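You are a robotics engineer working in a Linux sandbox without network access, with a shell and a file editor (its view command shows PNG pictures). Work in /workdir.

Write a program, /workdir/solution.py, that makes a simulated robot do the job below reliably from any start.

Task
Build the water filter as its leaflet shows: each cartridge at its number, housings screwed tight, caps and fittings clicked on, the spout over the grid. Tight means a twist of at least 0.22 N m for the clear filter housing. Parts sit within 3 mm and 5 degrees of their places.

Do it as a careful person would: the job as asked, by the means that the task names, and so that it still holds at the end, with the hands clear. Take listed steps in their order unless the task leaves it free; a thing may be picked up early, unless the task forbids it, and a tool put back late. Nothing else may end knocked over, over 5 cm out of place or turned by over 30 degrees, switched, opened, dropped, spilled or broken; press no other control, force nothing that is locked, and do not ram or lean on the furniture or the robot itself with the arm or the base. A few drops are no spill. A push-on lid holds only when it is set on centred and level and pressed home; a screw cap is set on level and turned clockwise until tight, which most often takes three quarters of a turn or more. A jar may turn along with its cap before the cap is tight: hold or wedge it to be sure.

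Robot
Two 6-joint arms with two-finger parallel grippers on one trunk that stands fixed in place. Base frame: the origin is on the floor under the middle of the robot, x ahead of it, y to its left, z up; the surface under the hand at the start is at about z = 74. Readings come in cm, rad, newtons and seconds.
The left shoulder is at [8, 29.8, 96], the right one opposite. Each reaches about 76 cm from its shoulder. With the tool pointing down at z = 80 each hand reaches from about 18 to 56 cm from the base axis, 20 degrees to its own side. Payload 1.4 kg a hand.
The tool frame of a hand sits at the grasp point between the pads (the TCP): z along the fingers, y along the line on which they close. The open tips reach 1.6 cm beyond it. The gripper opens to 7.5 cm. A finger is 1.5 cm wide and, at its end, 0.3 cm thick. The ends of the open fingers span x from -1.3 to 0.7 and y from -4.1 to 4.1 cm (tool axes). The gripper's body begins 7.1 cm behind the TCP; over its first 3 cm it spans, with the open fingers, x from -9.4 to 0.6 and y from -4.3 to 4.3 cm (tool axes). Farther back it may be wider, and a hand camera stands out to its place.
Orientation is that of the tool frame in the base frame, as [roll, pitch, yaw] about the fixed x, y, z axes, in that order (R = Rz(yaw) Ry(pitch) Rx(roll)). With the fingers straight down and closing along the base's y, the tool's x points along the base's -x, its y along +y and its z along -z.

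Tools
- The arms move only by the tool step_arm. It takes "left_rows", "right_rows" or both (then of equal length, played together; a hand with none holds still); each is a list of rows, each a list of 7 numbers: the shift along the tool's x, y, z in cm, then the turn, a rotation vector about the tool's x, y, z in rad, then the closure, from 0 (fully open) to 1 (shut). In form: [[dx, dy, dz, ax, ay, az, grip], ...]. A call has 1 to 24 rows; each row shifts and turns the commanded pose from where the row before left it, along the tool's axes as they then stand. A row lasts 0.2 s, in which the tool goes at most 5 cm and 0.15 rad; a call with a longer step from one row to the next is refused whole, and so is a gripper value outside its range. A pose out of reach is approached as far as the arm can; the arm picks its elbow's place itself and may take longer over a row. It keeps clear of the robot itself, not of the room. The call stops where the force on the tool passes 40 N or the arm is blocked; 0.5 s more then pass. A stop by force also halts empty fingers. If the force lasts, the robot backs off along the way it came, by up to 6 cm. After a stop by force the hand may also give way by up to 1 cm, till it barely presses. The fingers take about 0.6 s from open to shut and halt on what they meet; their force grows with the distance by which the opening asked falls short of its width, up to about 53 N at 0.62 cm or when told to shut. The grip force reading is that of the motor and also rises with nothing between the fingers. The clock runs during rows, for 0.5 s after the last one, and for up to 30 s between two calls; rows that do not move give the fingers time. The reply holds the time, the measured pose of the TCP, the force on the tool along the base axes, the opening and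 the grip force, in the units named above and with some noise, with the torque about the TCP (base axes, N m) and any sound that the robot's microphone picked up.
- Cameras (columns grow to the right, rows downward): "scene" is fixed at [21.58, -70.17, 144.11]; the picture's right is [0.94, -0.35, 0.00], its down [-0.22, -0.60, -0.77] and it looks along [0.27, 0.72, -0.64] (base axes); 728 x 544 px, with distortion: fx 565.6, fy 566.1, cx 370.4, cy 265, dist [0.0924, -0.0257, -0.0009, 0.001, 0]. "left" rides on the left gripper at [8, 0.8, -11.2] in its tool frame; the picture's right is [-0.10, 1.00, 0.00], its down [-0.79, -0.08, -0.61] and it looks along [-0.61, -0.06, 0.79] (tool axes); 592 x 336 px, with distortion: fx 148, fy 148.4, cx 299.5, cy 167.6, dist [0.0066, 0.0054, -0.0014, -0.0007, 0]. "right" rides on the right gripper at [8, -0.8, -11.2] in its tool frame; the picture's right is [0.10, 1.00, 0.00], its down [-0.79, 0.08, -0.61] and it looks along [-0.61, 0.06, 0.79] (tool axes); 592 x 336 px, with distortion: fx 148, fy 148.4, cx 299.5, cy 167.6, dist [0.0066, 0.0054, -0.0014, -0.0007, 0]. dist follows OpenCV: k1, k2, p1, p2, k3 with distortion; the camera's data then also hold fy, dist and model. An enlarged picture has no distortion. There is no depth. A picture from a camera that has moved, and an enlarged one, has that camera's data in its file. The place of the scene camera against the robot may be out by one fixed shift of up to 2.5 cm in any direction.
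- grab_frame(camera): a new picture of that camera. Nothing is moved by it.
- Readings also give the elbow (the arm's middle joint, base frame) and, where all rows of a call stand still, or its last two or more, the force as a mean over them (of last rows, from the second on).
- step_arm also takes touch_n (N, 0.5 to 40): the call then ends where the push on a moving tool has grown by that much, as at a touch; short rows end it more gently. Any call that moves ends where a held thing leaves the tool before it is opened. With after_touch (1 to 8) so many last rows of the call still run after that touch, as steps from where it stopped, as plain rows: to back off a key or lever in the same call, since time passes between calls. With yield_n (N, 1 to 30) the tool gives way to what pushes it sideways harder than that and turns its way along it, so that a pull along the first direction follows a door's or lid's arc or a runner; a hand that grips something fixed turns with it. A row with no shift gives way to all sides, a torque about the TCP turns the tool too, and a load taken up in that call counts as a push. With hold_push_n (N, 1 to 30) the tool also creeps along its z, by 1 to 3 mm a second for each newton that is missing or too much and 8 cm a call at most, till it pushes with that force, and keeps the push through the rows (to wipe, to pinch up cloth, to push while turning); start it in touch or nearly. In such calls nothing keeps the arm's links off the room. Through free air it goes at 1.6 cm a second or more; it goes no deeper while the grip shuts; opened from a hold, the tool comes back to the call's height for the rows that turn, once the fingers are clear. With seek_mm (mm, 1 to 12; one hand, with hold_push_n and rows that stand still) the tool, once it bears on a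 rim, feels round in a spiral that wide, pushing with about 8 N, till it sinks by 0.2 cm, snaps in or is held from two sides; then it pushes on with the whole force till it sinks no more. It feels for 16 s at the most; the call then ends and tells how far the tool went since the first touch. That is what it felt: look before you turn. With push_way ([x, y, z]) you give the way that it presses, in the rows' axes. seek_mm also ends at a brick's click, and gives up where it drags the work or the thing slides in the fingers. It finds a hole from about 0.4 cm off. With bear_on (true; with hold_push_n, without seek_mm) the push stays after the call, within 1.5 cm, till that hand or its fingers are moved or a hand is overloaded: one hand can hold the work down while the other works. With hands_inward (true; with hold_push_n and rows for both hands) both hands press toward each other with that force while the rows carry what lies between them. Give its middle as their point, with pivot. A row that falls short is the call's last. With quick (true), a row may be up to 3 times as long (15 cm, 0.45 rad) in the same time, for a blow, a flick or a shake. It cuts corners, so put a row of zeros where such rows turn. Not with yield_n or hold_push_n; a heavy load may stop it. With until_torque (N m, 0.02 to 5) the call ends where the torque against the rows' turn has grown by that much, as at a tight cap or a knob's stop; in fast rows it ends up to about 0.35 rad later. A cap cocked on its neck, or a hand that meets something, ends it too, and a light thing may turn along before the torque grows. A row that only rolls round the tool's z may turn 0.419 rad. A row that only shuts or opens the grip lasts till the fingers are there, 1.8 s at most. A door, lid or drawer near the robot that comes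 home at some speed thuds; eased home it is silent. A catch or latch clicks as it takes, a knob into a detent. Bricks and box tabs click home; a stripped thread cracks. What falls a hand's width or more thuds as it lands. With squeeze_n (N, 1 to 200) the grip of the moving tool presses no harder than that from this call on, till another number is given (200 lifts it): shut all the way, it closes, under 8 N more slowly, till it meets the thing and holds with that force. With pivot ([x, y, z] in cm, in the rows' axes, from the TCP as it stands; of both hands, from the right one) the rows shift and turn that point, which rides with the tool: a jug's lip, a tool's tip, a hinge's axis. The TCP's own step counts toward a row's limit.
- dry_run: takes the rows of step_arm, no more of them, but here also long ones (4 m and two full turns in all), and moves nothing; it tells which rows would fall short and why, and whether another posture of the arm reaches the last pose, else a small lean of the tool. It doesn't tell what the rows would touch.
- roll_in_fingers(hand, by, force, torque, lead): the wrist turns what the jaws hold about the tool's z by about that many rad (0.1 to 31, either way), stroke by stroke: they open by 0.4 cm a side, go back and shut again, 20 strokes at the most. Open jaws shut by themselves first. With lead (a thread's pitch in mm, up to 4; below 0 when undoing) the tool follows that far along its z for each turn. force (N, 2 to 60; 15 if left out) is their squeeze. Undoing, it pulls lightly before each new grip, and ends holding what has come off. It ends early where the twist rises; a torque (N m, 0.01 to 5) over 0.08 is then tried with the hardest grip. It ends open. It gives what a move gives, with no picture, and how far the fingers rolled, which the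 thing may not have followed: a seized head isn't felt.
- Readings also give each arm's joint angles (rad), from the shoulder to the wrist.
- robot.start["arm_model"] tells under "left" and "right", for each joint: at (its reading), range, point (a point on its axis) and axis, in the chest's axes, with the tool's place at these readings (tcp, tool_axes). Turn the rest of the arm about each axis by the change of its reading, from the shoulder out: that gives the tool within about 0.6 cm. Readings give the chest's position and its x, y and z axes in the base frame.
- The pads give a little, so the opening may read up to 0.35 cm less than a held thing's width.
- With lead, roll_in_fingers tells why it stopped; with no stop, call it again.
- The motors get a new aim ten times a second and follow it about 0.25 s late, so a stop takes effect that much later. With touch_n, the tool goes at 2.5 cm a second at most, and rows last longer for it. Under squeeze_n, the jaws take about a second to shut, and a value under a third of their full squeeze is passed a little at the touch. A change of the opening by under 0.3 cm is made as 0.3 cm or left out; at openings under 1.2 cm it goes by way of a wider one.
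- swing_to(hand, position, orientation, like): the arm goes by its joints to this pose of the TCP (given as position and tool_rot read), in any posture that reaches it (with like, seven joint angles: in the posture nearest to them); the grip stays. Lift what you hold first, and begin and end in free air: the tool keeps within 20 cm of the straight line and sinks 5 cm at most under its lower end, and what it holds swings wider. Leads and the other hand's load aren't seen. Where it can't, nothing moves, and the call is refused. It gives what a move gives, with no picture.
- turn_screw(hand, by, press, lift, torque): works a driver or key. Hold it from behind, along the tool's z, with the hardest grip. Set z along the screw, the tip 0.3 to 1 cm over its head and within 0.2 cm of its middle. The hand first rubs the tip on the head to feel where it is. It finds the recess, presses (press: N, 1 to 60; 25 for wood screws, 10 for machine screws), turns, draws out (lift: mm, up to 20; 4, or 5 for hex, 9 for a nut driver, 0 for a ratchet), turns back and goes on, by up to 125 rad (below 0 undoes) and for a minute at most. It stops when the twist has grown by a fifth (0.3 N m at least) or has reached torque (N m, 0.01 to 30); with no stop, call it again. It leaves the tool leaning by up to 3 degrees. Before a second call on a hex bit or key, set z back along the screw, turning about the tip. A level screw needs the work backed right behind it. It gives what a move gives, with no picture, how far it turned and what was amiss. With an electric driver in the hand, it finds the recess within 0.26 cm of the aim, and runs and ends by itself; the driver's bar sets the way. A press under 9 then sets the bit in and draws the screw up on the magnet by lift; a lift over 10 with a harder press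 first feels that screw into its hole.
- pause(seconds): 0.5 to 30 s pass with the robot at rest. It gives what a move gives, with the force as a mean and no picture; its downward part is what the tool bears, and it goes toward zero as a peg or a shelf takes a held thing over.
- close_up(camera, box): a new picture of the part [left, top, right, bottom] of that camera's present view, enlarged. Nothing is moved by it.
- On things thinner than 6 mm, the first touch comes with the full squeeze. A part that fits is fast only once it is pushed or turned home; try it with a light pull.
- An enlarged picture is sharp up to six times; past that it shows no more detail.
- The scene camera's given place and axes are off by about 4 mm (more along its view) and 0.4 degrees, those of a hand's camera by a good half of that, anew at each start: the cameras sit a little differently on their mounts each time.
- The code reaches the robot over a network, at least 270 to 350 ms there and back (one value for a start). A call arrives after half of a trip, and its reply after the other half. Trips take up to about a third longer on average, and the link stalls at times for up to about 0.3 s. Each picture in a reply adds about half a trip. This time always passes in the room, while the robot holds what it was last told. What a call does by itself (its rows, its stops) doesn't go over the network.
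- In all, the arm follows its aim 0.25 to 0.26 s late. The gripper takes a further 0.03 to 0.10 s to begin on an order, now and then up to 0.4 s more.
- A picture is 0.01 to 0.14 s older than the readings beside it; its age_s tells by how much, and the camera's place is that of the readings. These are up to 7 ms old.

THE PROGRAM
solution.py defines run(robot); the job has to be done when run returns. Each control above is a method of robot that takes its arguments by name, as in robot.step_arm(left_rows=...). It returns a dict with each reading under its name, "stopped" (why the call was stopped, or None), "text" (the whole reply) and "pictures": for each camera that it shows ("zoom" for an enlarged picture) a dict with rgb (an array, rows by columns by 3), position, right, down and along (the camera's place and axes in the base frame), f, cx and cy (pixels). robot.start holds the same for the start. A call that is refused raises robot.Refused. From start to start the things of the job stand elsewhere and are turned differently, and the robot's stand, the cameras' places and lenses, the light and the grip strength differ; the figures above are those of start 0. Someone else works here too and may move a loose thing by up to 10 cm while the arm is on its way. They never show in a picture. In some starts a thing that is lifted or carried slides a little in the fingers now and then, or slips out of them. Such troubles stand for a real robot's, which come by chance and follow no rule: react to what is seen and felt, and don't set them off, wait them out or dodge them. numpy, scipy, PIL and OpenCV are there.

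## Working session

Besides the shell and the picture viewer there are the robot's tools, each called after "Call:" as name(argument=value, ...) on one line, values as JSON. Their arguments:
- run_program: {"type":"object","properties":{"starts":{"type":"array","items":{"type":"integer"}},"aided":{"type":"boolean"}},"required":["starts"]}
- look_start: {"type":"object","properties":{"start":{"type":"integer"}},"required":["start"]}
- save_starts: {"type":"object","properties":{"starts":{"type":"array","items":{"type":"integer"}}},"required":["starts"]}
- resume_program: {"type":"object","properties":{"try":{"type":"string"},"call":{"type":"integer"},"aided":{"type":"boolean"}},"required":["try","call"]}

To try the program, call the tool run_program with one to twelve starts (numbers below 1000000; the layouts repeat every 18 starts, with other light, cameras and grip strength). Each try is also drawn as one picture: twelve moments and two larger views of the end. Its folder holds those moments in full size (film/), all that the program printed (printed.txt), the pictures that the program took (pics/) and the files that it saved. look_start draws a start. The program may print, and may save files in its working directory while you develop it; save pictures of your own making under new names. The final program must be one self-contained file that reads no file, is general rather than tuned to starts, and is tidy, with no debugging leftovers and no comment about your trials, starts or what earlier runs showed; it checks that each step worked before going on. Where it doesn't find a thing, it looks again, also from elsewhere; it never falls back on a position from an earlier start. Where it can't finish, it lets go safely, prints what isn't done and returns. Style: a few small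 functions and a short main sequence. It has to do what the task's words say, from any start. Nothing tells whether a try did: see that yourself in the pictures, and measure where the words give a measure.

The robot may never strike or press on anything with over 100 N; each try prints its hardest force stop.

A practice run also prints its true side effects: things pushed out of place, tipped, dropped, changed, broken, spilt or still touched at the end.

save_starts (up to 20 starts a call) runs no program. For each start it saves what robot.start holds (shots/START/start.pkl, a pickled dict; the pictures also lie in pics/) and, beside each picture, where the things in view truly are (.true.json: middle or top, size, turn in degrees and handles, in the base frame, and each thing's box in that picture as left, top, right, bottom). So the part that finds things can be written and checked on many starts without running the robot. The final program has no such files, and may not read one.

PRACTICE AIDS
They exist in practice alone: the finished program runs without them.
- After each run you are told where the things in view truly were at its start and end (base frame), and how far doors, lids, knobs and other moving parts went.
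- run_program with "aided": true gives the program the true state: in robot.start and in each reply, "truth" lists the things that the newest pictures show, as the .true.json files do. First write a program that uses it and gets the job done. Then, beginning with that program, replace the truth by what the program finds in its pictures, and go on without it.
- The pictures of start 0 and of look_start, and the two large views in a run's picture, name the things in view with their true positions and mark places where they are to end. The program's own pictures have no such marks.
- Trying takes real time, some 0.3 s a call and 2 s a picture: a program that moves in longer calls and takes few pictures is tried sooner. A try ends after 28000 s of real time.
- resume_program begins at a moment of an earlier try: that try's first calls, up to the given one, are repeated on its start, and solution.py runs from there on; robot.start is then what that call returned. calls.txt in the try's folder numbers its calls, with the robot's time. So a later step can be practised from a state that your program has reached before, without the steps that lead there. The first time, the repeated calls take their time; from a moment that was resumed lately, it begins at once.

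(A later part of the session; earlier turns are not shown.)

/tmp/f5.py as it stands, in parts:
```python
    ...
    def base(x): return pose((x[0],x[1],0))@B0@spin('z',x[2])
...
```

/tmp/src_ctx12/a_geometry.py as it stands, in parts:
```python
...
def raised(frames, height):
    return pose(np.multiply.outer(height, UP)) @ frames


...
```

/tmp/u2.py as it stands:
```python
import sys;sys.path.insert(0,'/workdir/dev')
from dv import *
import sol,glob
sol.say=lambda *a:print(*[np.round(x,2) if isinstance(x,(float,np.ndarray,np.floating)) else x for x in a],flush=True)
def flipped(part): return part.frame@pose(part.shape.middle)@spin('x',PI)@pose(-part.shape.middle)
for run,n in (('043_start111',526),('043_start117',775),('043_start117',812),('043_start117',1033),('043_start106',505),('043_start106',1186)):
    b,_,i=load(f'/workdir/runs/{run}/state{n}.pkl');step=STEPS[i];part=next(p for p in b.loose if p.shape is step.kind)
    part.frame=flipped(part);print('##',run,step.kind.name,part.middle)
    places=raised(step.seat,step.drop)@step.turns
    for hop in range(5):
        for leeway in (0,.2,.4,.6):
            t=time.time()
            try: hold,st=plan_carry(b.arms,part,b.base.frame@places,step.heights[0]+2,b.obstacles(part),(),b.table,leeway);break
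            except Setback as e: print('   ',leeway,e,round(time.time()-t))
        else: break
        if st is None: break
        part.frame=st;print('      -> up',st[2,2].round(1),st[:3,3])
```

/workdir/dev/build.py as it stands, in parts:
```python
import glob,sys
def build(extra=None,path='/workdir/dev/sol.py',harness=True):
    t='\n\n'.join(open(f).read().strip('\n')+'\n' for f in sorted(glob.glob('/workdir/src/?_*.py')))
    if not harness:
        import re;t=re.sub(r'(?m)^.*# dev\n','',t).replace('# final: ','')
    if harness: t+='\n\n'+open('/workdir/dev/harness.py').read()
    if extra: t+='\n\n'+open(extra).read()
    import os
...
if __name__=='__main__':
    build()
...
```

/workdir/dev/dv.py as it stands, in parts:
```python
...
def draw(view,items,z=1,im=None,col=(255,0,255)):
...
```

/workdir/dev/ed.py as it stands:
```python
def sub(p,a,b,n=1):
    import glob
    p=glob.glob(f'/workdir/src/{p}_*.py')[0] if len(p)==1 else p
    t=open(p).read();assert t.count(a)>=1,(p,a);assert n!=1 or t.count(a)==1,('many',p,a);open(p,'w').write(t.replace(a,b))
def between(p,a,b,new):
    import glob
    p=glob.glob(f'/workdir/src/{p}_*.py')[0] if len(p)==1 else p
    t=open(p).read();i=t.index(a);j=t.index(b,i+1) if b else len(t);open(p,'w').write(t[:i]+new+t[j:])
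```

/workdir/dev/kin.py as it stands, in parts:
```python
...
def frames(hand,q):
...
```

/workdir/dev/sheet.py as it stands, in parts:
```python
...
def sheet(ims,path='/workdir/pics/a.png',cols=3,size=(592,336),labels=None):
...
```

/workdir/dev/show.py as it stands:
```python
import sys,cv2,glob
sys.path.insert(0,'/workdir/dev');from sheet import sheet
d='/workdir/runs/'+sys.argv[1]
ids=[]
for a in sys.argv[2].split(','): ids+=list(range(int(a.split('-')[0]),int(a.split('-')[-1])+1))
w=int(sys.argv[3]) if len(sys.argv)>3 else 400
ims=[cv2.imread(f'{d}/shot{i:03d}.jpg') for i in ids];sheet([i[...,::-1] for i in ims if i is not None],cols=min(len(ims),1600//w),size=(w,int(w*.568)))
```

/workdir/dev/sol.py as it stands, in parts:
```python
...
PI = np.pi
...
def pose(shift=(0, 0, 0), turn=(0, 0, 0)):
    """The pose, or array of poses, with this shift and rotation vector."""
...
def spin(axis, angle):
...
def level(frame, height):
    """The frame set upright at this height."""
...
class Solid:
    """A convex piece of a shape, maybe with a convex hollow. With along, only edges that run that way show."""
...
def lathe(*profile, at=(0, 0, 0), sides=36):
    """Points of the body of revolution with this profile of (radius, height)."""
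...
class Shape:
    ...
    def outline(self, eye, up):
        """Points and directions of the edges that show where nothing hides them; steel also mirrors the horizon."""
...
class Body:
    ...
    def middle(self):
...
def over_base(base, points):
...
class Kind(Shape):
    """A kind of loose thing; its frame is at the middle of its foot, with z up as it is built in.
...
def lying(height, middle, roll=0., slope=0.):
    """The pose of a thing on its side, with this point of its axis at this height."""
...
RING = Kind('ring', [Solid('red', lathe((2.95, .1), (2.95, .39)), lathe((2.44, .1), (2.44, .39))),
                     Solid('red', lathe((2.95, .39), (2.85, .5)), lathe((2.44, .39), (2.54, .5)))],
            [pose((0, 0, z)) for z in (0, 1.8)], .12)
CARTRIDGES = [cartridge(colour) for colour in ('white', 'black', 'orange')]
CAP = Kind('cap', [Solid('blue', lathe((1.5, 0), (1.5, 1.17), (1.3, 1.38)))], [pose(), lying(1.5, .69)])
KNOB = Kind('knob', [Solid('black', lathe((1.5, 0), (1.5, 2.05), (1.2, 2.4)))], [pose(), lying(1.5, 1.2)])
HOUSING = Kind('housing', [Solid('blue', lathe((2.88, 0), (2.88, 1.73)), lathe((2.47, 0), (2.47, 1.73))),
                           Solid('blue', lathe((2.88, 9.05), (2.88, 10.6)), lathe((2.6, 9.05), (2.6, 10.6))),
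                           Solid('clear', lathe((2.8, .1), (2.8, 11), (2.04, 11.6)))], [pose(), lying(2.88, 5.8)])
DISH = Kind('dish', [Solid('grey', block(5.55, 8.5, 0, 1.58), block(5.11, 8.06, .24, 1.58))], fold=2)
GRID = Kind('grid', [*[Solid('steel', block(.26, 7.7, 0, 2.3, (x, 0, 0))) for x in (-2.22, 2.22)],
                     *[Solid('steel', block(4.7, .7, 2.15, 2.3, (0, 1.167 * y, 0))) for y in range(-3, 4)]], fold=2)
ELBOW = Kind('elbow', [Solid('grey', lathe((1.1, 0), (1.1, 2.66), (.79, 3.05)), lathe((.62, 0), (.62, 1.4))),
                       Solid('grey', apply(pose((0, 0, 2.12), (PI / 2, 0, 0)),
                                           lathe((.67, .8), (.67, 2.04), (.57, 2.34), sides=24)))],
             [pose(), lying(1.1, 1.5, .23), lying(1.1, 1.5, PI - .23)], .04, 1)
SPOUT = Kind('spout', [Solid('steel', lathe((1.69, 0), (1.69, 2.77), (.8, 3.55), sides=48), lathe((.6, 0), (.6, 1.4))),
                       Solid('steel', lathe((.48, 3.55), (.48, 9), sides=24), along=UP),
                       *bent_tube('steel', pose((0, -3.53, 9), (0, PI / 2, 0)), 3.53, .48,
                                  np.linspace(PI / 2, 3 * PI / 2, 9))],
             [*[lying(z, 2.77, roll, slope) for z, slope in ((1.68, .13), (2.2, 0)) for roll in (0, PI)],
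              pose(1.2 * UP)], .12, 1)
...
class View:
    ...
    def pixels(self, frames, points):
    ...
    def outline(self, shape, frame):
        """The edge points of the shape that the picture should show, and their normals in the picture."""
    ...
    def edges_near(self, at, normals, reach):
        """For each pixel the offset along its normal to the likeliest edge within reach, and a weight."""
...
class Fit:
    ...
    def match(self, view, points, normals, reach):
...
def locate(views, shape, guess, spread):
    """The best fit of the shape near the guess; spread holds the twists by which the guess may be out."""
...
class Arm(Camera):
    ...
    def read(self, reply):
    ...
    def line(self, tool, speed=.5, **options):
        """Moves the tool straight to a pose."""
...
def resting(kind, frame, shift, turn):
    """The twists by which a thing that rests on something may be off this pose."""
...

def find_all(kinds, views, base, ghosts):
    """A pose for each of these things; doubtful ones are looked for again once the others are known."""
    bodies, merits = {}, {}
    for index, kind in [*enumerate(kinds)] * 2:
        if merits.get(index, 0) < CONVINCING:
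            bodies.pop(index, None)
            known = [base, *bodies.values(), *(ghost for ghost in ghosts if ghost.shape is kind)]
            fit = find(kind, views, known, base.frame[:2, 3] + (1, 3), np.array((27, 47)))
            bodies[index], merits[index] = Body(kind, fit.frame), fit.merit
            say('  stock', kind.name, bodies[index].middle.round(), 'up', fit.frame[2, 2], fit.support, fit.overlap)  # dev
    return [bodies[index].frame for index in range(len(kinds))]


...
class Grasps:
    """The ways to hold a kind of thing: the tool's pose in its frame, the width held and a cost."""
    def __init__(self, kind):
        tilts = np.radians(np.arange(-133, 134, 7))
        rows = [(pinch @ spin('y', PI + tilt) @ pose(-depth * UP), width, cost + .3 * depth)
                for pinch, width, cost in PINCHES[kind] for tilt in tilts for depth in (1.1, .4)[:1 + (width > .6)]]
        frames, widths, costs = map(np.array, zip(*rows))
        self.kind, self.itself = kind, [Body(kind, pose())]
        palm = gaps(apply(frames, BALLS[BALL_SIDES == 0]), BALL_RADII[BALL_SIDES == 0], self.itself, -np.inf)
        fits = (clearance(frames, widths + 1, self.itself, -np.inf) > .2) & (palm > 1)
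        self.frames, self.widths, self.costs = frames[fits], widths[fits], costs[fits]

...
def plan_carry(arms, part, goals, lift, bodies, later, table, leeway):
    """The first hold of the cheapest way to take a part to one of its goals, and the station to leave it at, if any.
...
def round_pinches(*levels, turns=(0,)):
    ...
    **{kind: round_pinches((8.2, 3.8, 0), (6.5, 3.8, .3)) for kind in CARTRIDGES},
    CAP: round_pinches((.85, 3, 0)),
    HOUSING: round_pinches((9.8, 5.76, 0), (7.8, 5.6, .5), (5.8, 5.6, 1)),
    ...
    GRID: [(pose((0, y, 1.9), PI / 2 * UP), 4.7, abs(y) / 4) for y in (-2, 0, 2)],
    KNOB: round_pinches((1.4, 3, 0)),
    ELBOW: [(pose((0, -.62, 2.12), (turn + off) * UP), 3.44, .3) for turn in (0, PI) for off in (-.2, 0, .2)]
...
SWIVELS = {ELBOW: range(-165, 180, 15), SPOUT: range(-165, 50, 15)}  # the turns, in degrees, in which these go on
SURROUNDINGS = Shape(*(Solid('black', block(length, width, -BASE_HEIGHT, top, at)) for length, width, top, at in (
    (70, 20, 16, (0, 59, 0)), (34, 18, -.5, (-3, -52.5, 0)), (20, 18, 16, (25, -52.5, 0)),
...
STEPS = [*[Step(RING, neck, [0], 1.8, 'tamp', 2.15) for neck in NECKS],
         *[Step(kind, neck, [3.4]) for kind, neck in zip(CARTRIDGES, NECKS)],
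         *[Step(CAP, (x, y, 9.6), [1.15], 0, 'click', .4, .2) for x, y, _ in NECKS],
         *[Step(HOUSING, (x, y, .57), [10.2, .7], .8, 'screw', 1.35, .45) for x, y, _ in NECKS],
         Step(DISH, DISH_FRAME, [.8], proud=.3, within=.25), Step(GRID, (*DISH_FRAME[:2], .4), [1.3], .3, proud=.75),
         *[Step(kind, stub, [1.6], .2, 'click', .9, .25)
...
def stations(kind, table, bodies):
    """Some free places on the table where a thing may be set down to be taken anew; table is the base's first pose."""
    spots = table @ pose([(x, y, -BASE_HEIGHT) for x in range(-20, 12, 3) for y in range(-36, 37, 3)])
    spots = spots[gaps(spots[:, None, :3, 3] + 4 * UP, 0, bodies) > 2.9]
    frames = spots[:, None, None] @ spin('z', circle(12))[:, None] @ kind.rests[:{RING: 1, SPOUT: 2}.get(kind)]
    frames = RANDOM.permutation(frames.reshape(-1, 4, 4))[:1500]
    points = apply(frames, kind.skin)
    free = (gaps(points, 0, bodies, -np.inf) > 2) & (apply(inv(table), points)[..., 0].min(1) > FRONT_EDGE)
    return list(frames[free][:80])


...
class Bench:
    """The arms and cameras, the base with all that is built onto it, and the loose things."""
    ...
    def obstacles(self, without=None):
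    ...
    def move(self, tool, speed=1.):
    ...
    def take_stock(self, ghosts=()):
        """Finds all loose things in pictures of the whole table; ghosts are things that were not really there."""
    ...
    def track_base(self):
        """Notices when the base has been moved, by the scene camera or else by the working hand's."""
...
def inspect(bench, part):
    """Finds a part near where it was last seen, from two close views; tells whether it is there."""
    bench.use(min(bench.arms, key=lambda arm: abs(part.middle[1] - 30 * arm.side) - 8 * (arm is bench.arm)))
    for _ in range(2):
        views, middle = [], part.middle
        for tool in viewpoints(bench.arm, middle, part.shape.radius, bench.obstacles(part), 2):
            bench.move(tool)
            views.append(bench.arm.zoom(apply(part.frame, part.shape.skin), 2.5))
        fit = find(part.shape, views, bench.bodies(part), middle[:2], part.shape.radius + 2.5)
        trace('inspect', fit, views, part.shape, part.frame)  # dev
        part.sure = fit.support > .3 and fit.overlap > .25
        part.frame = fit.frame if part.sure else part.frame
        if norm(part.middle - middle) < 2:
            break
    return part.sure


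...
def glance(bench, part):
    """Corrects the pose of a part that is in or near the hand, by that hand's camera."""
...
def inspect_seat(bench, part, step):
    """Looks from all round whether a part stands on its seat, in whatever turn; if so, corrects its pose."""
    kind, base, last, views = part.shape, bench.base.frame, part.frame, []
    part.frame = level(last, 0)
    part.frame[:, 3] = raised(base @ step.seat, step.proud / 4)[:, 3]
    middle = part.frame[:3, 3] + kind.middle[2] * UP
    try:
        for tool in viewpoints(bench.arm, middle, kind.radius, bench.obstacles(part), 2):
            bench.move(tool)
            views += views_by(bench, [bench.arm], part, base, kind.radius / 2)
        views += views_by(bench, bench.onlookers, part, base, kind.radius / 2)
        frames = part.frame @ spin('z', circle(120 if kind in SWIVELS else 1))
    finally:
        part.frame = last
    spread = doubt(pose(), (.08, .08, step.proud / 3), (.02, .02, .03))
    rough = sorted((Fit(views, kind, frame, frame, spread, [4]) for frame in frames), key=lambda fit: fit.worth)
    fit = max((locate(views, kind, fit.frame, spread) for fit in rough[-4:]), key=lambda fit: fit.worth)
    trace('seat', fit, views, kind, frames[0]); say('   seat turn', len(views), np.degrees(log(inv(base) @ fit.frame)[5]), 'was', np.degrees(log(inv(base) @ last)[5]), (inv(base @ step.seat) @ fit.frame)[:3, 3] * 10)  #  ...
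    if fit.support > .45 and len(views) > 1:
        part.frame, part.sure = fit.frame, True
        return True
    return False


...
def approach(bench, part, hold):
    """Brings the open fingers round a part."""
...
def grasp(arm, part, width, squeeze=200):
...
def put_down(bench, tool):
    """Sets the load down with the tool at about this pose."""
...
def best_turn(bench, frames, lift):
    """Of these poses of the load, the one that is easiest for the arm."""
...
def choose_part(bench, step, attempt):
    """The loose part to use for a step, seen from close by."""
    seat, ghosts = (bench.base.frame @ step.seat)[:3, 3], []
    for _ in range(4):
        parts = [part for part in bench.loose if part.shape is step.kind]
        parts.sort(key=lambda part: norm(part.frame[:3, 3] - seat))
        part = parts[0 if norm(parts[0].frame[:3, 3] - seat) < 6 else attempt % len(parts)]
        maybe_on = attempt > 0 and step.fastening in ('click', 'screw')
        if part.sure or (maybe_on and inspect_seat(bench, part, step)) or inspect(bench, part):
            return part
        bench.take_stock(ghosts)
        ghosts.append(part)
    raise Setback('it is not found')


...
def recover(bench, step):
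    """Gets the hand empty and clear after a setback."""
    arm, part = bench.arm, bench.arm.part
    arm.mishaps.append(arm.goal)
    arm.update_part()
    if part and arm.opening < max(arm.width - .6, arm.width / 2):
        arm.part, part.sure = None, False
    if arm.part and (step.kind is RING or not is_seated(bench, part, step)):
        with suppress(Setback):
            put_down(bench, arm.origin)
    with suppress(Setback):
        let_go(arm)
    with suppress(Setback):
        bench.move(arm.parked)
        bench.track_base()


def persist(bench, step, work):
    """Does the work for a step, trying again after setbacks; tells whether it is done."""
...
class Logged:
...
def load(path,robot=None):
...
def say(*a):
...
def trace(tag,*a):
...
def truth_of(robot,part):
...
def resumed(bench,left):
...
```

```bash
cd /workdir; cp -r src /tmp/src_ctx13; python - <<'EOF'
exec(open('/workdir/dev/ed.py').read())
sub('h',"tilts = np.radians(np.arange(-133, 134, 7))","tilts = np.radians(np.arange(-175, 176, 7))")
EOF
cat >> /tmp/u2.py <<'EOF'
for k in (RING,CAP,KNOB,DISH,GRID,ELBOW,SPOUT,HOUSING,CARTRIDGES[0]):
    g=Grasps(k);t=np.degrees(np.arccos(np.clip(-g.frames[:,2,2],-1,1)));print(k.name,len(t),np.histogram(t,np.arange(0,181,15))[0])
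EOF
python /tmp/u2.py
```

```text
## 043_start111 cap [35.697 29.771 74.816]
    0 there is no way to hold it 5
    0.2 there is no way to hold it 4
    0.4 there is no way to hold it 4
  plan left 18.62 10.27 station lean 43.0 50.0 w 3
      -> up 0.0 [31.456 34.278 75.5  ]
  plan left 4.85 1.37  lean 13.0 77.0 w 3
## 043_start117 dish [ 19.552 -10.289  74.62 ]
    0 there is no way to hold it 2
    0.2 there is no way to hold it 2
    0.4 there is no way to hold it 2
    0.6 there is no way to hold it 2
## 043_start117 grid [ 32.799 -38.22   75.237]
    0 there is no way to hold it 3
    0.2 there is no way to hold it 3
    0.4 there is no way to hold it 3
    0.6 there is no way to hold it 3
## 043_start117 knob [ 22.324 -18.889  75.111]
    0 there is no way to hold it 5
    0.2 there is no way to hold it 5
  plan right 18.01 8.08 station lean 40.0 50.0 w 3
      -> up 0.0 [34.411 24.583 75.5  ]
  plan left 5.41 2.23  lean 34.0 56.0 w 3
## 043_start106 cap [34.145 28.028 74.902]
    0 there is no way to hold it 4
    0.2 there is no way to hold it 4
    0.4 there is no way to hold it 4
    0.6 there is no way to hold it 4
## 043_start106 knob [ 49.801 -31.054  75.217]
    0 there is no way to hold it 6
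    0.2 there is no way to hold it 7
    0.4 there is no way to hold it 6
    0.6 there is no way to hold it 6
ring 36 [10  8  4  4  2  0  0  0  0  0  4  4]
cap 102 [10  8  8  8  8  8 10 10  8  8  8  8]
knob 102 [10  8  8  8  8  8 10 10  8  8  8  8]
dish 317 [40 30 26 24 24 22 26 29 24 24 24 24]
grid 306 [30 24 24 24 24 24 30 30 24 24 24 24]
elbow 1602 [106  86  94 100 102 150 304 146 124 130 128 132]
spout 3188 [ 50 122 168 248 329 393 487 472 268 279 197 175]
housing 244 [29 22 23 24 24 24 30 26 17 12  5  8]
white cartridge 176 [20 16 16 16 16 16 20 20 14 11  7  4]
```

```bash
cd /workdir; cat > /tmp/u3.py <<'EOF'
import sys;sys.path.insert(0,'/workdir/dev')
from dv import *
def holed(kind,depth,r):
    s=kind.solids[0];return Kind(kind.name,[Solid(s.colour,s.points,lathe((r,0),(r,depth)))],kind.rests)
D=[load(f'/workdir/runs/043_start111/fit{n:03d}.pkl') for n in (199,322,412,548,636)]
ims=[]
for r,depth in ((.65,.9),(.7,.9),(.75,.9),(.8,.9),(.7,.7),(.7,.8),(.7,1.0),(.7,1.1)):
    k=holed(CAP,depth,r);o=[]
    for tag,views,shape,guess,frame in D:
        f=level(frame,frame[2,3])@pose(k.middle)@spin('x',PI)@pose(-k.middle)
        each=[locate([v],k,f,resting(k,f,.15,.03)) for v in views];o.append(np.mean([e.support for e in each]))
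        if (r,depth)==(.7,.9):
            for v,e in zip(views,each):
                c=v.pixels(e.frame,k.middle[None])[0].astype(int);z=4;im=draw(v,[(k,e.frame)],z);ims.append(im[max(0,(c[1]-50)*z):(c[1]+50)*z,max(0,(c[0]-50)*z):(c[0]+50)*z])
    print(r,depth,np.round(o,2),np.mean(o).round(3))
sheet(ims,cols=5,size=(300,300))
EOF
python /tmp/u3.py
```

```text
0.65 0.9 [0.44 0.52 0.44 0.53 0.59] 0.505
0.7 0.9 [0.55 0.63 0.58 0.66 0.64] 0.613
0.75 0.9 [0.67 0.76 0.73 0.77 0.72] 0.728
0.8 0.9 [0.66 0.63 0.64 0.69 0.68] 0.66
0.7 0.7 [0.65 0.65 0.67 0.76 0.69] 0.682
0.7 0.8 [0.6  0.64 0.62 0.7  0.68] 0.648
0.7 1.0 [0.54 0.61 0.57 0.66 0.68] 0.613
0.7 1.1 [0.56 0.6  0.57 0.67 0.71] 0.622
```

View /workdir/pics/a.png

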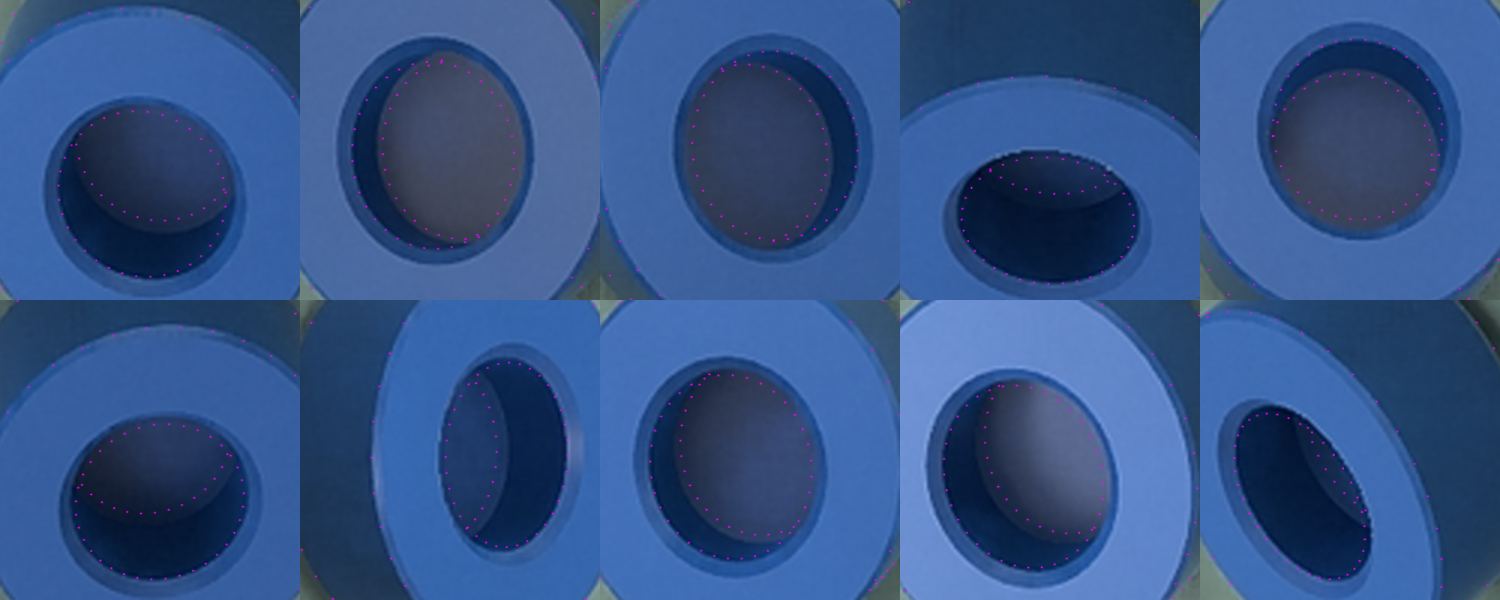

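```bash
cd /workdir; python - <<'EOF'
exec(open('/workdir/dev/ed.py').read())
sub('c',"""CAP = Kind('cap', [Solid('blue', lathe((1.5, 0), (1.5, 1.17), (1.3, 1.38)))], [pose(), lying(1.5, .69)])
KNOB = Kind('knob', [Solid('black', lathe((1.5, 0), (1.5, 2.05), (1.2, 2.4)))], [pose(), lying(1.5, 1.2)])""",
"""CAP = Kind('cap', [Solid('blue', lathe((1.5, 0), (1.5, 1.17), (1.3, 1.38)), lathe((.76, 0), (.76, .75)))],
           [pose(), lying(1.5, .69)])
KNOB = Kind('knob', [Solid('black', lathe((1.5, 0), (1.5, 2.05), (1.2, 2.4)), lathe((.67, 0), (.67, 1.45)))],
            [pose(), lying(1.5, 1.2)])""")
sub('f',"""def find_all(kinds""","""def right_way_round(kind, views, frame):
    \"\"\"Of a pose and the same with the thing's ends swapped, the one that fits; an upright one is the likelier.\"\"\"
    def rated(guess):
        fits = [locate([view], kind, guess, resting(kind, guess, .15, .03)) for view in views]
        return sum(fit.worth for fit in fits) * (1 + .18 * guess[2, 2]), max(fits, key=lambda fit: fit.worth).frame

    swapped = frame @ pose(kind.middle) @ spin('x', PI) @ pose(-kind.middle)
    say('   ends', rated(frame)[0], rated(swapped)[0], 'up', frame[2, 2])  # dev
    return max(map(rated, (frame, swapped)), key=lambda pair: pair[0])[1]


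def find_all(kinds""")
sub('j',"""        part.frame = fit.frame if part.sure else part.frame
""","""        if part.sure:
            part.frame = right_way_round(part.shape, views, fit.frame) if part.shape in (CAP, KNOB) else fit.frame
""")
sub('i',"CAP: round_pinches((.85, 3, 0)),","CAP: round_pinches((.85, 3, 0), (.45, 3, 1.5)),")
sub('i',"KNOB: round_pinches((1.4, 3, 0)),","KNOB: round_pinches((1.4, 3, 0), (.8, 3, 1.5)),")
sub('i',"""SURROUNDINGS = """,""" SET_DOWN = {RING: RING.rests[:1], SPOUT: SPOUT.rests[:2],  # where these differ from the ways in which a thing may rest
            **{kind: raised(kind.rests, np.array([0, .9])) for kind in (CAP, KNOB)}}
SURROUNDINGS = """[1:])
sub('i',"@ kind.rests[:{RING: 1, SPOUT: 2}.get(kind)]","@ SET_DOWN.get(kind, kind.rests)")
EOF
grep -n -A4 "^def raised" src/a_geometry.py; sed -i 's/^for k in (RING.*/for k in ():/' /tmp/u2.py; sed -i "s/('043_start117',775),('043_start117',812),/('043_start108',464),('043_start103',587),('043_start102',454),('043_start102',1160),('043_start108',1187),('043_start103',1143),/; s/part.frame=st;/part.frame=raised(st,-.9*(st[2,2]<.5));/" /tmp/u2.py; ls runs/043_start108/state464.pkl runs/043_start103/state587.pkl; python /tmp/u2.py
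```

```text
63:def raised(frames, height):
64-    return pose(np.multiply.outer(height, UP)) @ frames
65-
66-
67-def level(frame, height):
runs/043_start103/state587.pkl
runs/043_start108/state464.pkl
## 043_start111 cap [35.697 29.771 74.816]
  plan left 13.39 4.54 station lean 44.0 137.0 w 3
      -> up 0.0 [26.002 29.637 76.4  ]
  plan left 6.18 2.08  lean 6.0 84.0 w 3
## 043_start108 cap [27.32  19.551 74.525]
  plan left 13.96 4.74 station lean 46.0 137.0 w 3
      -> up 0.0 [33.886 28.772 76.4  ]
  plan left 5.38 1.47  lean 13.0 77.0 w 3
## 043_start103 cap [30.345 27.72  74.588]
  plan left 13.91 4.7 station lean 47.0 137.0 w 3
      -> up 0.0 [29.738 18.773 76.4  ]
  plan left 5.5 1.55  lean 13.0 77.0 w 3
## 043_start102 cap [38.952 41.003 74.881]
  plan left 13.54 4.79 station lean 47.0 137.0 w 3
      -> up 0.0 [29.883 28.972 76.4  ]
  plan left 5.16 1.38  lean 13.0 77.0 w 3
## 043_start102 knob [ 45.691 -30.702  75.217]
  plan right 11.0 2.93 station lean 48.0 137.0 w 3
      -> up 0.0 [ 39.642 -27.46   76.4  ]
  plan right 8.0 1.67 station lean 1.0 1.0 w 3
      -> up 0.0 [ 30.173 -26.327  76.4  ]
  plan right 3.58 1.36  lean 27.0 63.0 w 3
## 043_start108 knob [35.974 -1.192 75.244]
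  plan left 10.54 3.12 station lean 46.0 137.0 w 3
      -> up 0.0 [31.484 19.104 76.4  ]
  plan left 3.9 1.68  lean 34.0 56.0 w 3
## 043_start103 knob [35.405 -8.859 75.432]
  plan right 10.87 3.02 station lean 48.0 137.0 w 3
      -> up 0.0 [ 36.107 -26.609  76.4  ]
  plan right 3.82 1.78  lean 34.0 56.0 w 3
## 043_start117 knob [ 22.324 -18.889  75.111]
  plan right 9.79 3.47 station lean 47.0 137.0 w 3
      -> up 0.0 [ 22.59  -23.815  76.4  ]
  plan right 3.08 1.23  lean 34.0 56.0 w 3
## 043_start106 cap [34.145 28.028 74.902]
  plan left 14.48 4.73 station lean 47.0 137.0 w 3
      -> up 0.0 [34.905 27.863 76.4  ]
  plan left 6.48 1.99  lean 6.0 84.0 w 3
## 043_start106 knob [ 49.801 -31.054  75.217]
  plan right 10.87 3.2 station lean 48.0 137.0 w 3
      -> up 0.0 [ 32.943 -18.303  76.4  ]
  plan right 3.99 1.74  lean 34.0 56.0 w 3
```

```bash
cd /workdir; python - <<'EOF'
exec(open('/workdir/dev/ed.py').read())
sub('l',"if part.sure or (maybe_on and inspect_seat(bench, part, step)) or inspect(bench, part):","if (maybe_on and inspect_seat(bench, part, step)) or part.sure or inspect(bench, part):")
sub('l',"""        bench.move(arm.parked)
        bench.track_base()
""","""        bench.move(arm.parked)
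        bench.track_base()
    for part in bench.loose:
        part.sure = part.sure and over_base(bench.base.frame, [part.frame[:3, 3]])[0]
""")
sub('l','''"""Gets the hand empty and clear after a setback."""''','''"""Gets the hand empty and clear after a setback; what lies on the table then has to be looked at anew."""''')
sub('j',"if fit.support > .45 and len(views) > 1:","if fit.support > .42 and len(views) > 1:")
EOF
cd dev; cat > xr.py <<'EOF'
KEEP=True;TRIES=5;LIMIT=160;RESUME='043_start111/state526.pkl';STOP=9
EOF
python build.py xr.py; sed -n 524,528p ../runs/043_start111/calls.txt | cut -c1-150
```

```text
524 986.8 s close_up
525 987.9 s close_up
526 989.0 s close_up
527 994.8 s step_arm
528 995.2 s close_up
```

Call:
resume_program(try="043_start111", call=526)

```text
start 111: the program ran to its end; ended at 1334 s after 189 calls; force stops 0; side effects: none; picture: runs/044_start111/film.png
truly, at the start (base frame, cm): red seal ring middle [47.0, -7.9, 76.0], turned -90.0 degrees; white filter cartridge middle [33.4, 41.5, 79.1], turned 36.0 degrees; red seal ring middle [47.0, -16.3, 76.0], turned -90.0 degrees; black filter cartridge middle [32.2, 48.3, 79.1], turned 141.0 degrees; red seal ring middle [47.0, -24.7, 76.0], turned -90.0 degrees; orange filter cartridge middle [33.9, 30.1, 79.1], turned 49.0 degrees; grey drip dish middle [21.3, -13.7, 74.8], turned -64.0 degrees; steel drip grid middle [28.8, -27.0, 75.1], turned -17.0 degrees; blue end cap middle [24.1, 31.0, 74.7], turned 81.0 degrees; clear filter housing middle [48.6, 31.2, 76.9], turned 47.0 degrees; blue end cap middle [22.1, 37.5, 74.7], turned 76.0 degrees; clear filter housing middle [51.1, 39.7, 79.8], turned -103.0 degrees; blue end cap middle [18.0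, 44.3, 74.7], turned -35.0 degrees; clear filter housing middle [48.6, 50.2, 76.9], turned -27.0 degrees; curved spout middle [36.8, -4.8, 75.4], turned 69.0 degrees; black flow knob middle [51.5, 1.2, 75.2], turned 87.0 degrees
truly, at the end (base frame, cm): red seal ring middle [42.5, 20.5, 77.6], turned -36.0 degrees; white filter cartridge middle [42.4, 20.5, 82.5], turned 0.0 degrees; red seal ring middle [42.6, 11.7, 77.6], turned -85.0 degrees; black filter cartridge middle [42.5, 11.7, 82.5], turned 78.0 degrees; red seal ring middle [42.5, 2.9, 77.6], turned -96.0 degrees; orange filter cartridge middle [42.5, 3.0, 82.5], turned 24.0 degrees; grey drip dish middle [21.3, -13.7, 74.8], turned -64.0 degrees; steel drip grid middle [28.8, -27.0, 75.1], turned -17.0 degrees; blue end cap middle [42.5, 3.0, 87.6], turned -79.0 degrees; clear filter housing middle [48.6, 31.2, 76.9], turned 47.0 degrees; blue end cap middle [42.4, 20.5, 87.6], turned -46.0 degrees; clear filter housing middle [51.1, 39.7, 79.8], turned -103.0 degrees; blue end cap middle [42.5, 11.7, 87.6], turned 173.0 degrees; clear filter housing middle [48.6, 50.2, 76.9], turned -27.0 degrees; curved spout middle [36.8, -4.8, 75.4], turned 69.0 degrees; black flow knob middle [51.5, 1.2, 75.2], turned 87.0 degrees
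cap: it does not go in
cap: the arm did not get there
```

```bash
cd /workdir; grep -v "base by" runs/044_start111/trace.txt | cut -c1-160 | head -120; grep -E "left the tool|thud|blocked" runs/044_start111/calls.log | cut -c1-250
```

```text
  inspect #0 elbow sup 0.71 n 97 ov 0.58 d [-1.6  1.2  1.3] mm tilt 3.2
== 8 cap 0 c 530 t 1004.7
   wall 15.9 cpu 0.2 {'step_arm': 0.2, 'close_up': 0.0} MB 278
  inspect #2 cap sup 0.86 n 43 ov 0.58 d [-0.9  0.4  0.7] mm tilt 2.6
   ends 85.75 76.58 up 1.0
  plan left 5.26 2.45  lean 14.0 14.0 w 3
  part0/1 #4 cap sup 0.93 n 43 d [ 0.6  0.8 -0.2] mm tilt 0.0
   at [ 0.95 -0.61  0.97] 
   grasp 2.83 3
  part0/1 #5 cap sup 0.90 n 26 d [-0.1 -0.2 -0.4] mm tilt 0.9
  part0/1 #9 cap sup 0.89 n 26 d [ 1.1 -0.6  0.7] mm tilt 0.1
   off 2 [ 0.74  0.03 24.2 ] [-0.2 -0.3 -0.4] c 545
  part0/1 #14 cap sup 0.85 n 37 d [ 1.2 -0.5 -0.5] mm tilt 0.1
   off 0 [ 0.01 -0.41 -1.38] [ 0.1  0.1 -0.3] c 549
  part0/1 #19 cap sup 0.93 n 39 d [ 0.8 -0.2 -0.7] mm tilt 0.2
   down -0.3 [ 2.55 -1.42 10.58] 0.8 [-4.4, 2.3, -0.3] c 553
  part0/1 #24 cap sup 0.92 n 45 d [ 0.7 -0.3 -0.1] mm tilt 0.2
   off 0 [-0.07 -0.79 -0.03] [ 0.3 -0.4  0.8] c 558
  part0/1 #29 cap sup 0.92 n 39 d [ 0.6 -0.4 -0.4] mm tilt 0.3
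   down -0.3 [ 0.79 -1.41  9.91] 0.7 [-4.0, 2.3, -1.6] c 564
  part0/1 #34 cap sup 0.85 n 37 d [ 0.1 -0.2  0.6] mm tilt 0.5
   off 0 [-2.25 -0.39  1.32] [-0.2 -0.2  0.1] c 570
  part0/1 #39 cap sup 0.83 n 36 d [ 0.2 -0.   0.4] mm tilt 1.0
   down -0.3 [ 4.07 -1.58 10.8 ] 0.7 [-3.1, 3.0, -1.9] c 576
  part0/1 #44 cap sup 0.88 n 39 d [ 1.1 -0.4 -0.3] mm tilt 0.3
   off 0 [ 0.    0.92 -2.04] [-0.1  0.5 -0.2] c 583
  part0/1 #49 cap sup 0.92 n 38 d [ 0.6 -0.1 -0.3] mm tilt 0.1
   down -0.3 [ 2.77  0.72 10.15] 1.1 [-3.0, 3.1, -0.3] c 588
  part0/1 #54 cap sup 0.81 n 39 d [ 0.9 -0.6  0. ] mm tilt 0.5
   off 0 [ 0.58 -2.41  1.14] [-0.6 -0.2  0.6] c 593
  part0/1 #59 cap sup 0.86 n 41 d [ 0.8  0.4 -1.1] mm tilt 0.5
   down -0.3 [-0.7   0.48  9.88] 1.0 [-3.4, 2.3, -1.1] c 599
  part0/1 #64 cap sup 0.88 n 40 d [ 0.8 -0.4 -0.1] mm tilt 0.2
   off 0 [ 0.67 -0.14  1.54] [-0.2 -0.   0.1] c 604
  part0/1 #69 cap sup 0.91 n 40 d [ 0.5  0.2 -0.2] mm tilt 0.3
   down -0.3 [-0.15 -3.69  9.97] 0.5 [-3.2, 2.7, -1.7] c 611
  part0/1 #74 cap sup 0.90 n 39 d [ 0.9 -0.3 -0. ] mm tilt 0.3
   off 0 [ 0.44  1.59 -0.73] [-0.1 -0.4 -0.1] c 616
  part0/1 #79 cap sup 0.90 n 37 d [ 0.3 -0.1 -0.5] mm tilt 0.4
   down -0.3 [ 4.79 -4.02 10.62] 0.3 [-3.9, 2.1, 0.0] c 622
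!! SETBACK it does not go in c 623
  find base #81  sup 0.78 n 1885 d [3.  4.3 0.1] mm tilt 0.2
== 8 cap 1 c 632 t 1150.2
   wall 19.7 cpu 0.6 {'step_arm': 2.5, 'close_up': 1.1} MB 278
  seat #88 cap sup 0.11 n 10 d [-0.3 -0.1 -0.3] mm tilt 0.1
   seat turn 4 179.08 was 178.98 [-0.28 -0.07  0.7 ]
  inspect #92 cap sup 0.57 n 28 ov 0.70 d [-0.4 -1.4 -4.7] mm tilt 5.3
   ends 35.5 95.29 up 1.0
  plan left 15.23 4.85 station lean 49.0 137.0 w 3
  part1/2 #94 cap sup 0.70 n 71 d [ 0.7 -3.2  3.2] mm tilt 1.0
   at [0.78 1.41 0.38] 
   grasp 2.83 3
  part0/1 #95 cap sup 0.76 n 60 d [-1.3  0.5  0. ] mm tilt 0.9
!! SETBACK the arm did not get there c 657
  find base #96  sup 0.77 n 1880 d [2.2 3.5 0.5] mm tilt 0.2
== 8 cap 2 c 662 t 1226.5
   wall 21.0 cpu 0.8 {'step_arm': 3.5, 'close_up': 1.2} MB 278
  seat #103 cap sup 0.08 n 11 d [-0.1  0.1 -0. ] mm tilt 0.0
   seat turn 4 1.36 was -47.93 [-0.13  0.05  0.99]
  inspect #107 cap sup 0.90 n 42 ov 0.61 d [  1.3 -48.9 -54.3] mm tilt 92.1
   ends 46.13 23.76 up 1.0
  inspect #109 cap sup 0.59 n 28 ov 0.63 d [-0.3 -2.  -4.9] mm tilt 2.1
   ends 36.53 30.81 up 1.0
  plan left 4.66 1.63  lean 7.0 7.0 w 3
  part0/1 #111 cap sup 0.80 n 37 d [1.4 0.9 3.4] mm tilt 0.0
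   at [ 0.2   0.44 -0.41] 
   grasp 2.83 3
  part0/1 #112 cap sup 0.89 n 28 d [-0.5  1.   0.9] mm tilt 0.7
  part0/1 #115 cap sup 0.90 n 25 d [ 1.2 -1.   0. ] mm tilt 1.1
   off 2 [-1.82  1.79 18.69] [ 1.4  0.6 -0. ] c 694
  part0/1 #119 cap sup 0.97 n 27 d [1.  0.2 0. ] mm tilt 0.8
   off 0 [-0.11  2.01  0.49] [ 0.1  0.7 -0.1] c 699
  part0/1 #124 cap sup 0.98 n 28 d [ 0.5 -0.2  0.1] mm tilt 0.3
   down -0.3 [2.02 0.31 1.39] 1.8 [-2.2, 3.5, -0.6] c 708
   push [-3.0, -0.1, 24.4] [42.85  1.88 86.39] None
  part0/1 #129 cap sup 0.82 n 35 d [-0.   0.4 -0.2] mm tilt 0.0
  misfit [0.38 0.2  0.01 0.  ]
== 9 housing 0 c 715 t 1331.2
   wall 23.2 cpu 1.1 {'step_arm': 4.9, 'close_up': 1.7} MB 278
657 1217.2 step_arm left rows 16 {} p [22.9, 31.89, 81.72] F [0.7, 0.8, 2.1] w 0.0 stopped in row 14 (left hand): the held thing left the tool; the commanded pose is now the measured one | stopped in row 14 (left hand): the held thing left the tool; 
```

```bash
cd /workdir; awk '$1>=645 && $1<=660' runs/044_start111/calls.log | cut -c1-170; python dev/show.py 044_start111 2,3,92-95,107-110 400
```

```text
646 1187.5 step_arm left rows 1 {'squeeze_n': 200} p [35.89, 30.97, 84.64] F [-2.2, -0.2, 0.5] w 4.34 None | 
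647 1193.0 step_arm left rows 23 {} p [32.15, 30.03, 77.9] F [0.3, 0.9, 0.6] w 4.34 None | 
649 1196.1 step_arm left rows 4 {'touch_n': 18} p [33.93, 30.47, 74.74] F [-0.9, 0.3, 1.6] w 4.34 None | 
650 1197.4 step_arm left rows 2 {'touch_n': 18} p [33.62, 30.69, 74.57] F [0.0, 0.4, -0.6] w 4.34 None | 
651 1198.6 step_arm left rows 1 {'squeeze_n': 200} p [33.75, 30.61, 74.62] F [-0.8, -0.4, 0.0] w 2.83 None | 
652 1200.7 step_arm left rows 4 {'touch_n': 18} p [34.15, 30.54, 77.78] F [-0.3, 0.1, -2.0] w 2.83 None | 
654 1205.5 step_arm left rows 16 {} p [33.32, 30.17, 102.78] F [-0.3, 0.1, 0.3] w 2.83 None | 
655 1209.6 step_arm left rows 16 {} p [28.97, 29.96, 101.31] F [0.6, -0.5, 0.1] w 2.83 None | 
656 1213.4 step_arm left rows 15 {} p [27.22, 29.3, 101.69] F [0.1, 0.1, 1.3] w 2.83 None | 
657 1217.2 step_arm left rows 16 {} p [22.9, 31.89, 81.72] F [0.7, 0.8, 2.1] w 0.0 stopped in row 14 (left hand): the held thing left the tool; the commanded pose is now 
658 1218.5 step_arm left rows 1 {'squeeze_n': 200} p [22.95, 31.87, 81.69] F [0.3, 0.3, 0.3] w 1.29 None | 
659 1221.0 step_arm left rows 4 {'touch_n': 18} p [23.13, 30.42, 85.44] F [0.7, 0.4, -2.3] w 1.29 None | 
660 1226.5 step_arm left rows 23 {} p [22.8, 42.25, 101.84] F [0.1, -1.3, -1.7] w 1.29 None | 
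```

View /workdir/pics/a.png

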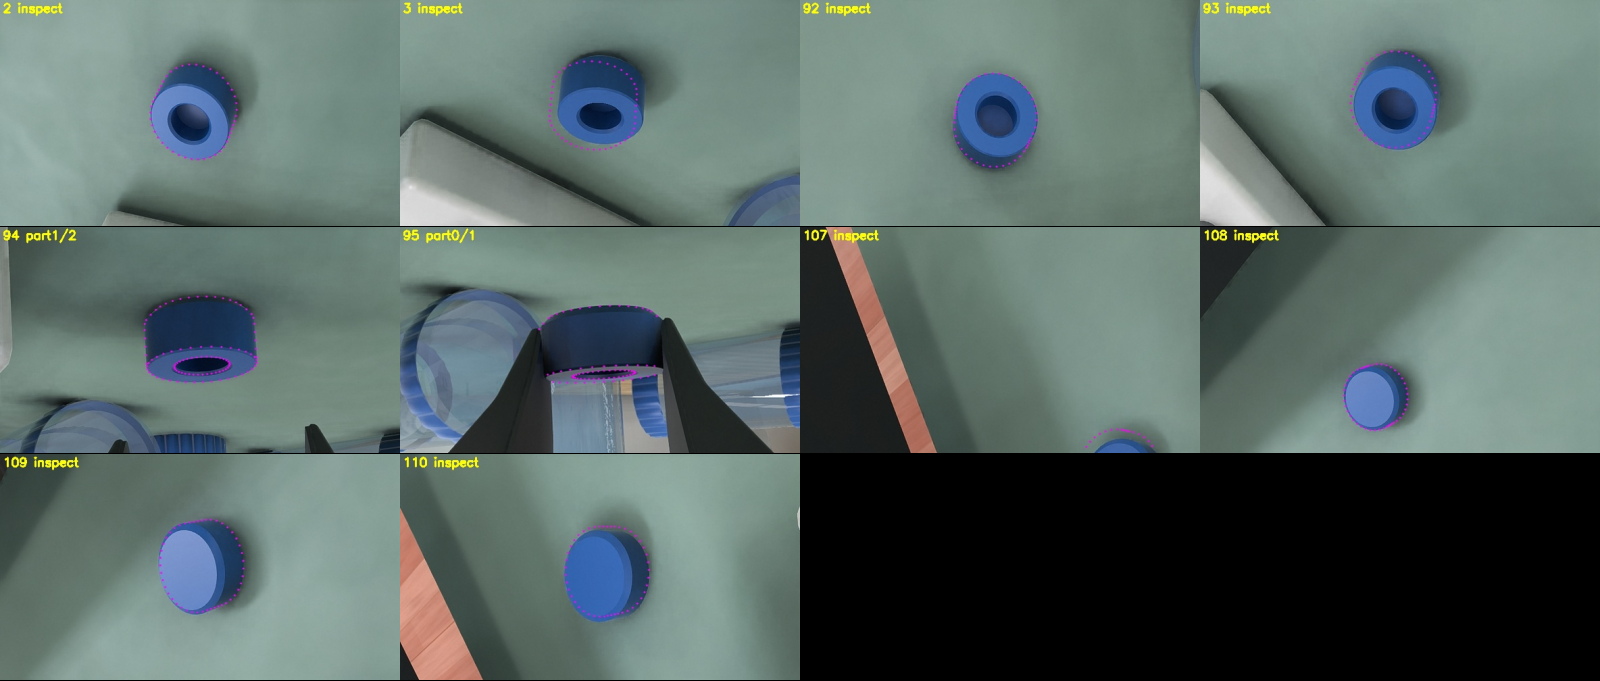

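```bash
cd /workdir; cat > /tmp/u4.py <<'EOF'
import sys;sys.path.insert(0,'/workdir/dev')
from dv import *
import sol,glob,re
R={}
for d in sorted(glob.glob('/workdir/runs/04[034]_start*')):
    for l in open(d+'/trace.txt'):
        m=re.match(r'  inspect #(\d+) (cap|knob) ',l)
        if not m: continue
        tag,views,k,guess,frame=load(f'{d}/fit{int(m[1]):03d}.pkl');o=[]
        for shift,lev in ((.15,0),(.4,0),(.4,1)):
            w=[]
            for flip in (0,PI):
                f=level(frame,frame[2,3]) if lev else frame
                f=f@pose(k.middle)@spin('x',flip)@pose(-k.middle)
                w.append(sum(locate([v],k,f,resting(k,f,shift,.05)).worth for v in views))
            o.append(w[1]/(w[0]+1e-6))
        flipped=(d[-3:]=='111' and (int(m[1]) in (197,199,322,412,488,548,636) if '043' in d else int(m[1]) in (2,92)))
        R.setdefault((m[2],flipped),[]).append(o)
for k,v in R.items(): print(k,len(v));print(np.sort(np.array(v),0)[-7:].T if not k[1] else np.sort(np.array(v),0).T)
EOF
python /tmp/u4.py
```

```text
('cap', False) 32
[[0.88  0.881 0.969 0.996 1.024 1.202 1.214]
 [0.877 0.903 0.956 0.99  1.049 1.253 1.368]
 [0.935 0.976 0.991 1.014 1.093 1.299 1.443]]
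('knob', False) 8
[[0.457 0.464 0.554 0.601 0.655 0.763 0.871]
 [0.433 0.513 0.531 0.633 0.694 0.78  0.886]
 [0.421 0.465 0.685 0.705 0.807 0.837 0.903]]
('cap', True) 9
[[1.248 1.824 1.89  1.973 2.42  3.031 3.441 3.852 3.999]
 [1.115 1.79  1.806 2.139 2.29  2.97  3.459 3.675 3.797]
 [1.128 1.763 1.826 2.106 2.492 3.087 3.62  3.683 4.188]]
```

```bash
cd /workdir; python - <<'EOF'
exec(open('/workdir/dev/ed.py').read())
t=open('/workdir/src/f_finding.py').read()
a=t.index('def right_way_round');b=t.index('def find_all(kinds')
t=t[:a]+'''def hole_mark(kind, views, frame):
    """Above 0 where a round thing's hole is seen as it should be at about this pose, below 0 where it is missed."""
    mark = 0
    for view in views:
        seen = locate([view], kind, frame, resting(kind, frame, .3, .05)).frame
        points, normals = view.outline(kind, seen)
        rim = norm(points[:, :2], axis=1) < 1
        if rim.any():
            mark += (view.edges_near(view.pixels(seen, points[rim]), normals[rim], 3)[1] - .5).sum()
    return mark


def right_way_round(kind, views, frame):
    """Of a pose and the same with the thing's ends swapped, the one that has its hole at the right end."""
    swapped = frame @ pose(kind.middle) @ spin('x', PI) @ pose(-kind.middle)
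    say('   ends', hole_mark(kind, views, frame), hole_mark(kind, views, swapped), 'up', frame[2, 2])  # dev
    return max((frame, swapped), key=lambda guess: hole_mark(kind, views, guess))


'''+t[b:]
open('/workdir/src/f_finding.py','w').write(t)
EOF
cat > /tmp/u4.py <<'EOF'
import sys;sys.path.insert(0,'/workdir/dev')
from dv import *
import sol,glob,re
R={}
for d in sorted(glob.glob('/workdir/runs/04[034]_start*')):
    for l in open(d+'/trace.txt'):
        m=re.match(r'  inspect #(\d+) (cap|knob) ',l)
        if not m: continue
        tag,views,k,guess,frame=load(f'{d}/fit{int(m[1]):03d}.pkl')
        o=[hole_mark(k,views,frame@pose(k.middle)@spin('x',flip)@pose(-k.middle)) for flip in (0,PI)]
        flipped=(d[-3:]=='111' and (int(m[1]) in (197,199,322,412,488,548,636) if '043' in d else int(m[1]) in (2,92)))
        R.setdefault((m[2],flipped),[]).append(o)
for k,v in R.items(): print(k,len(v));print(np.sort(np.array(v),0).T.round())
EOF
python /tmp/u4.py
```

```text
('cap', False) 32
[[  0.   0.   0.   0.   0.   0.   0.   0.   0.   0.   0.   0.   0.   0.   0.   0.   0.   0.   0.   0.   0.   0.   0.   0.   0.   0.   0.   0.   0.   0.   0.   0.]
 [-62. -61. -58. -56. -56. -54. -54. -54. -54. -54. -54. -54. -54. -54. -54. -54. -53. -53. -53. -53. -52. -52. -52. -51. -51. -50. -50. -50. -50. -50. -49. -26.]]
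('knob', False) 8
[[  0.   0.   0.   0.   0.   0.   0.   0.]
 [-50. -49. -49. -47. -45. -44. -44. -43.]]
('cap', True) 9
[[ 0.  0.  0.  0.  0.  0.  0.  0.  0.]
 [27. 33. 40. 47. 51. 52. 52. 52. 54.]]
```

```bash
cd /workdir; python - <<'EOF'
exec(open('/workdir/dev/ed.py').read())
sub('f',"normals[rim], 3)[1] - .5).sum()","normals[rim], 3)[1] - .4).sum()")
EOF
cd dev; cat > xr.py <<'EOF'
KEEP=True;TRIES=5;LIMIT=160;RESUME='043_start111/state526.pkl'
def swap(part): return part.frame@pose(part.shape.middle)@spin('x',PI)@pose(-part.shape.middle)
def run(robot):
    robot=Logged(robot);bench,left=Bench(robot),list(STEPS);resumed(bench,left)
    persist(bench,STEPS[8],fit_part)
    part=next(p for p in bench.loose if p.shape is KNOB)
    for hop in range(6):
        try:
            if not inspect(bench,part): bench.take_stock();part=next(p for p in bench.loose if p.shape is KNOB);continue
            say('KNOB up',part.frame[2,2],truth_of(robot,part))
            if part.frame[2,2]<-.5: break
            part.frame=swap(part)
            goals=np.array([s for s in stations(KNOB,bench.table,bench.obstacles(part)) if s[2,2]>.9])
            goals=goals[norm(goals[:,:2,3]-(30,-15),axis=1).argmin()]@KNOB.twins
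            hold,station=plan_carry(bench.arms,part,goals,3,bench.obstacles(part),(),bench.table,0)
            arm=hold.arm;approach(bench,part,hold);grasp(arm,part,hold.width);arm.line(raised(arm.tool,3),touch_n=18);glance(bench,part)
            put_down(bench,best_turn(bench,goals if station is None else station@KNOB.twins,3)@inv(arm.load))
        except Setback as e:
            say('!! dev setback',e);recover(bench,STEPS[15])
    persist(bench,STEPS[15],fit_part)
    bench.move(bench.arm.parked)
EOF
python build.py xr.py
```

```text
(no output)
```

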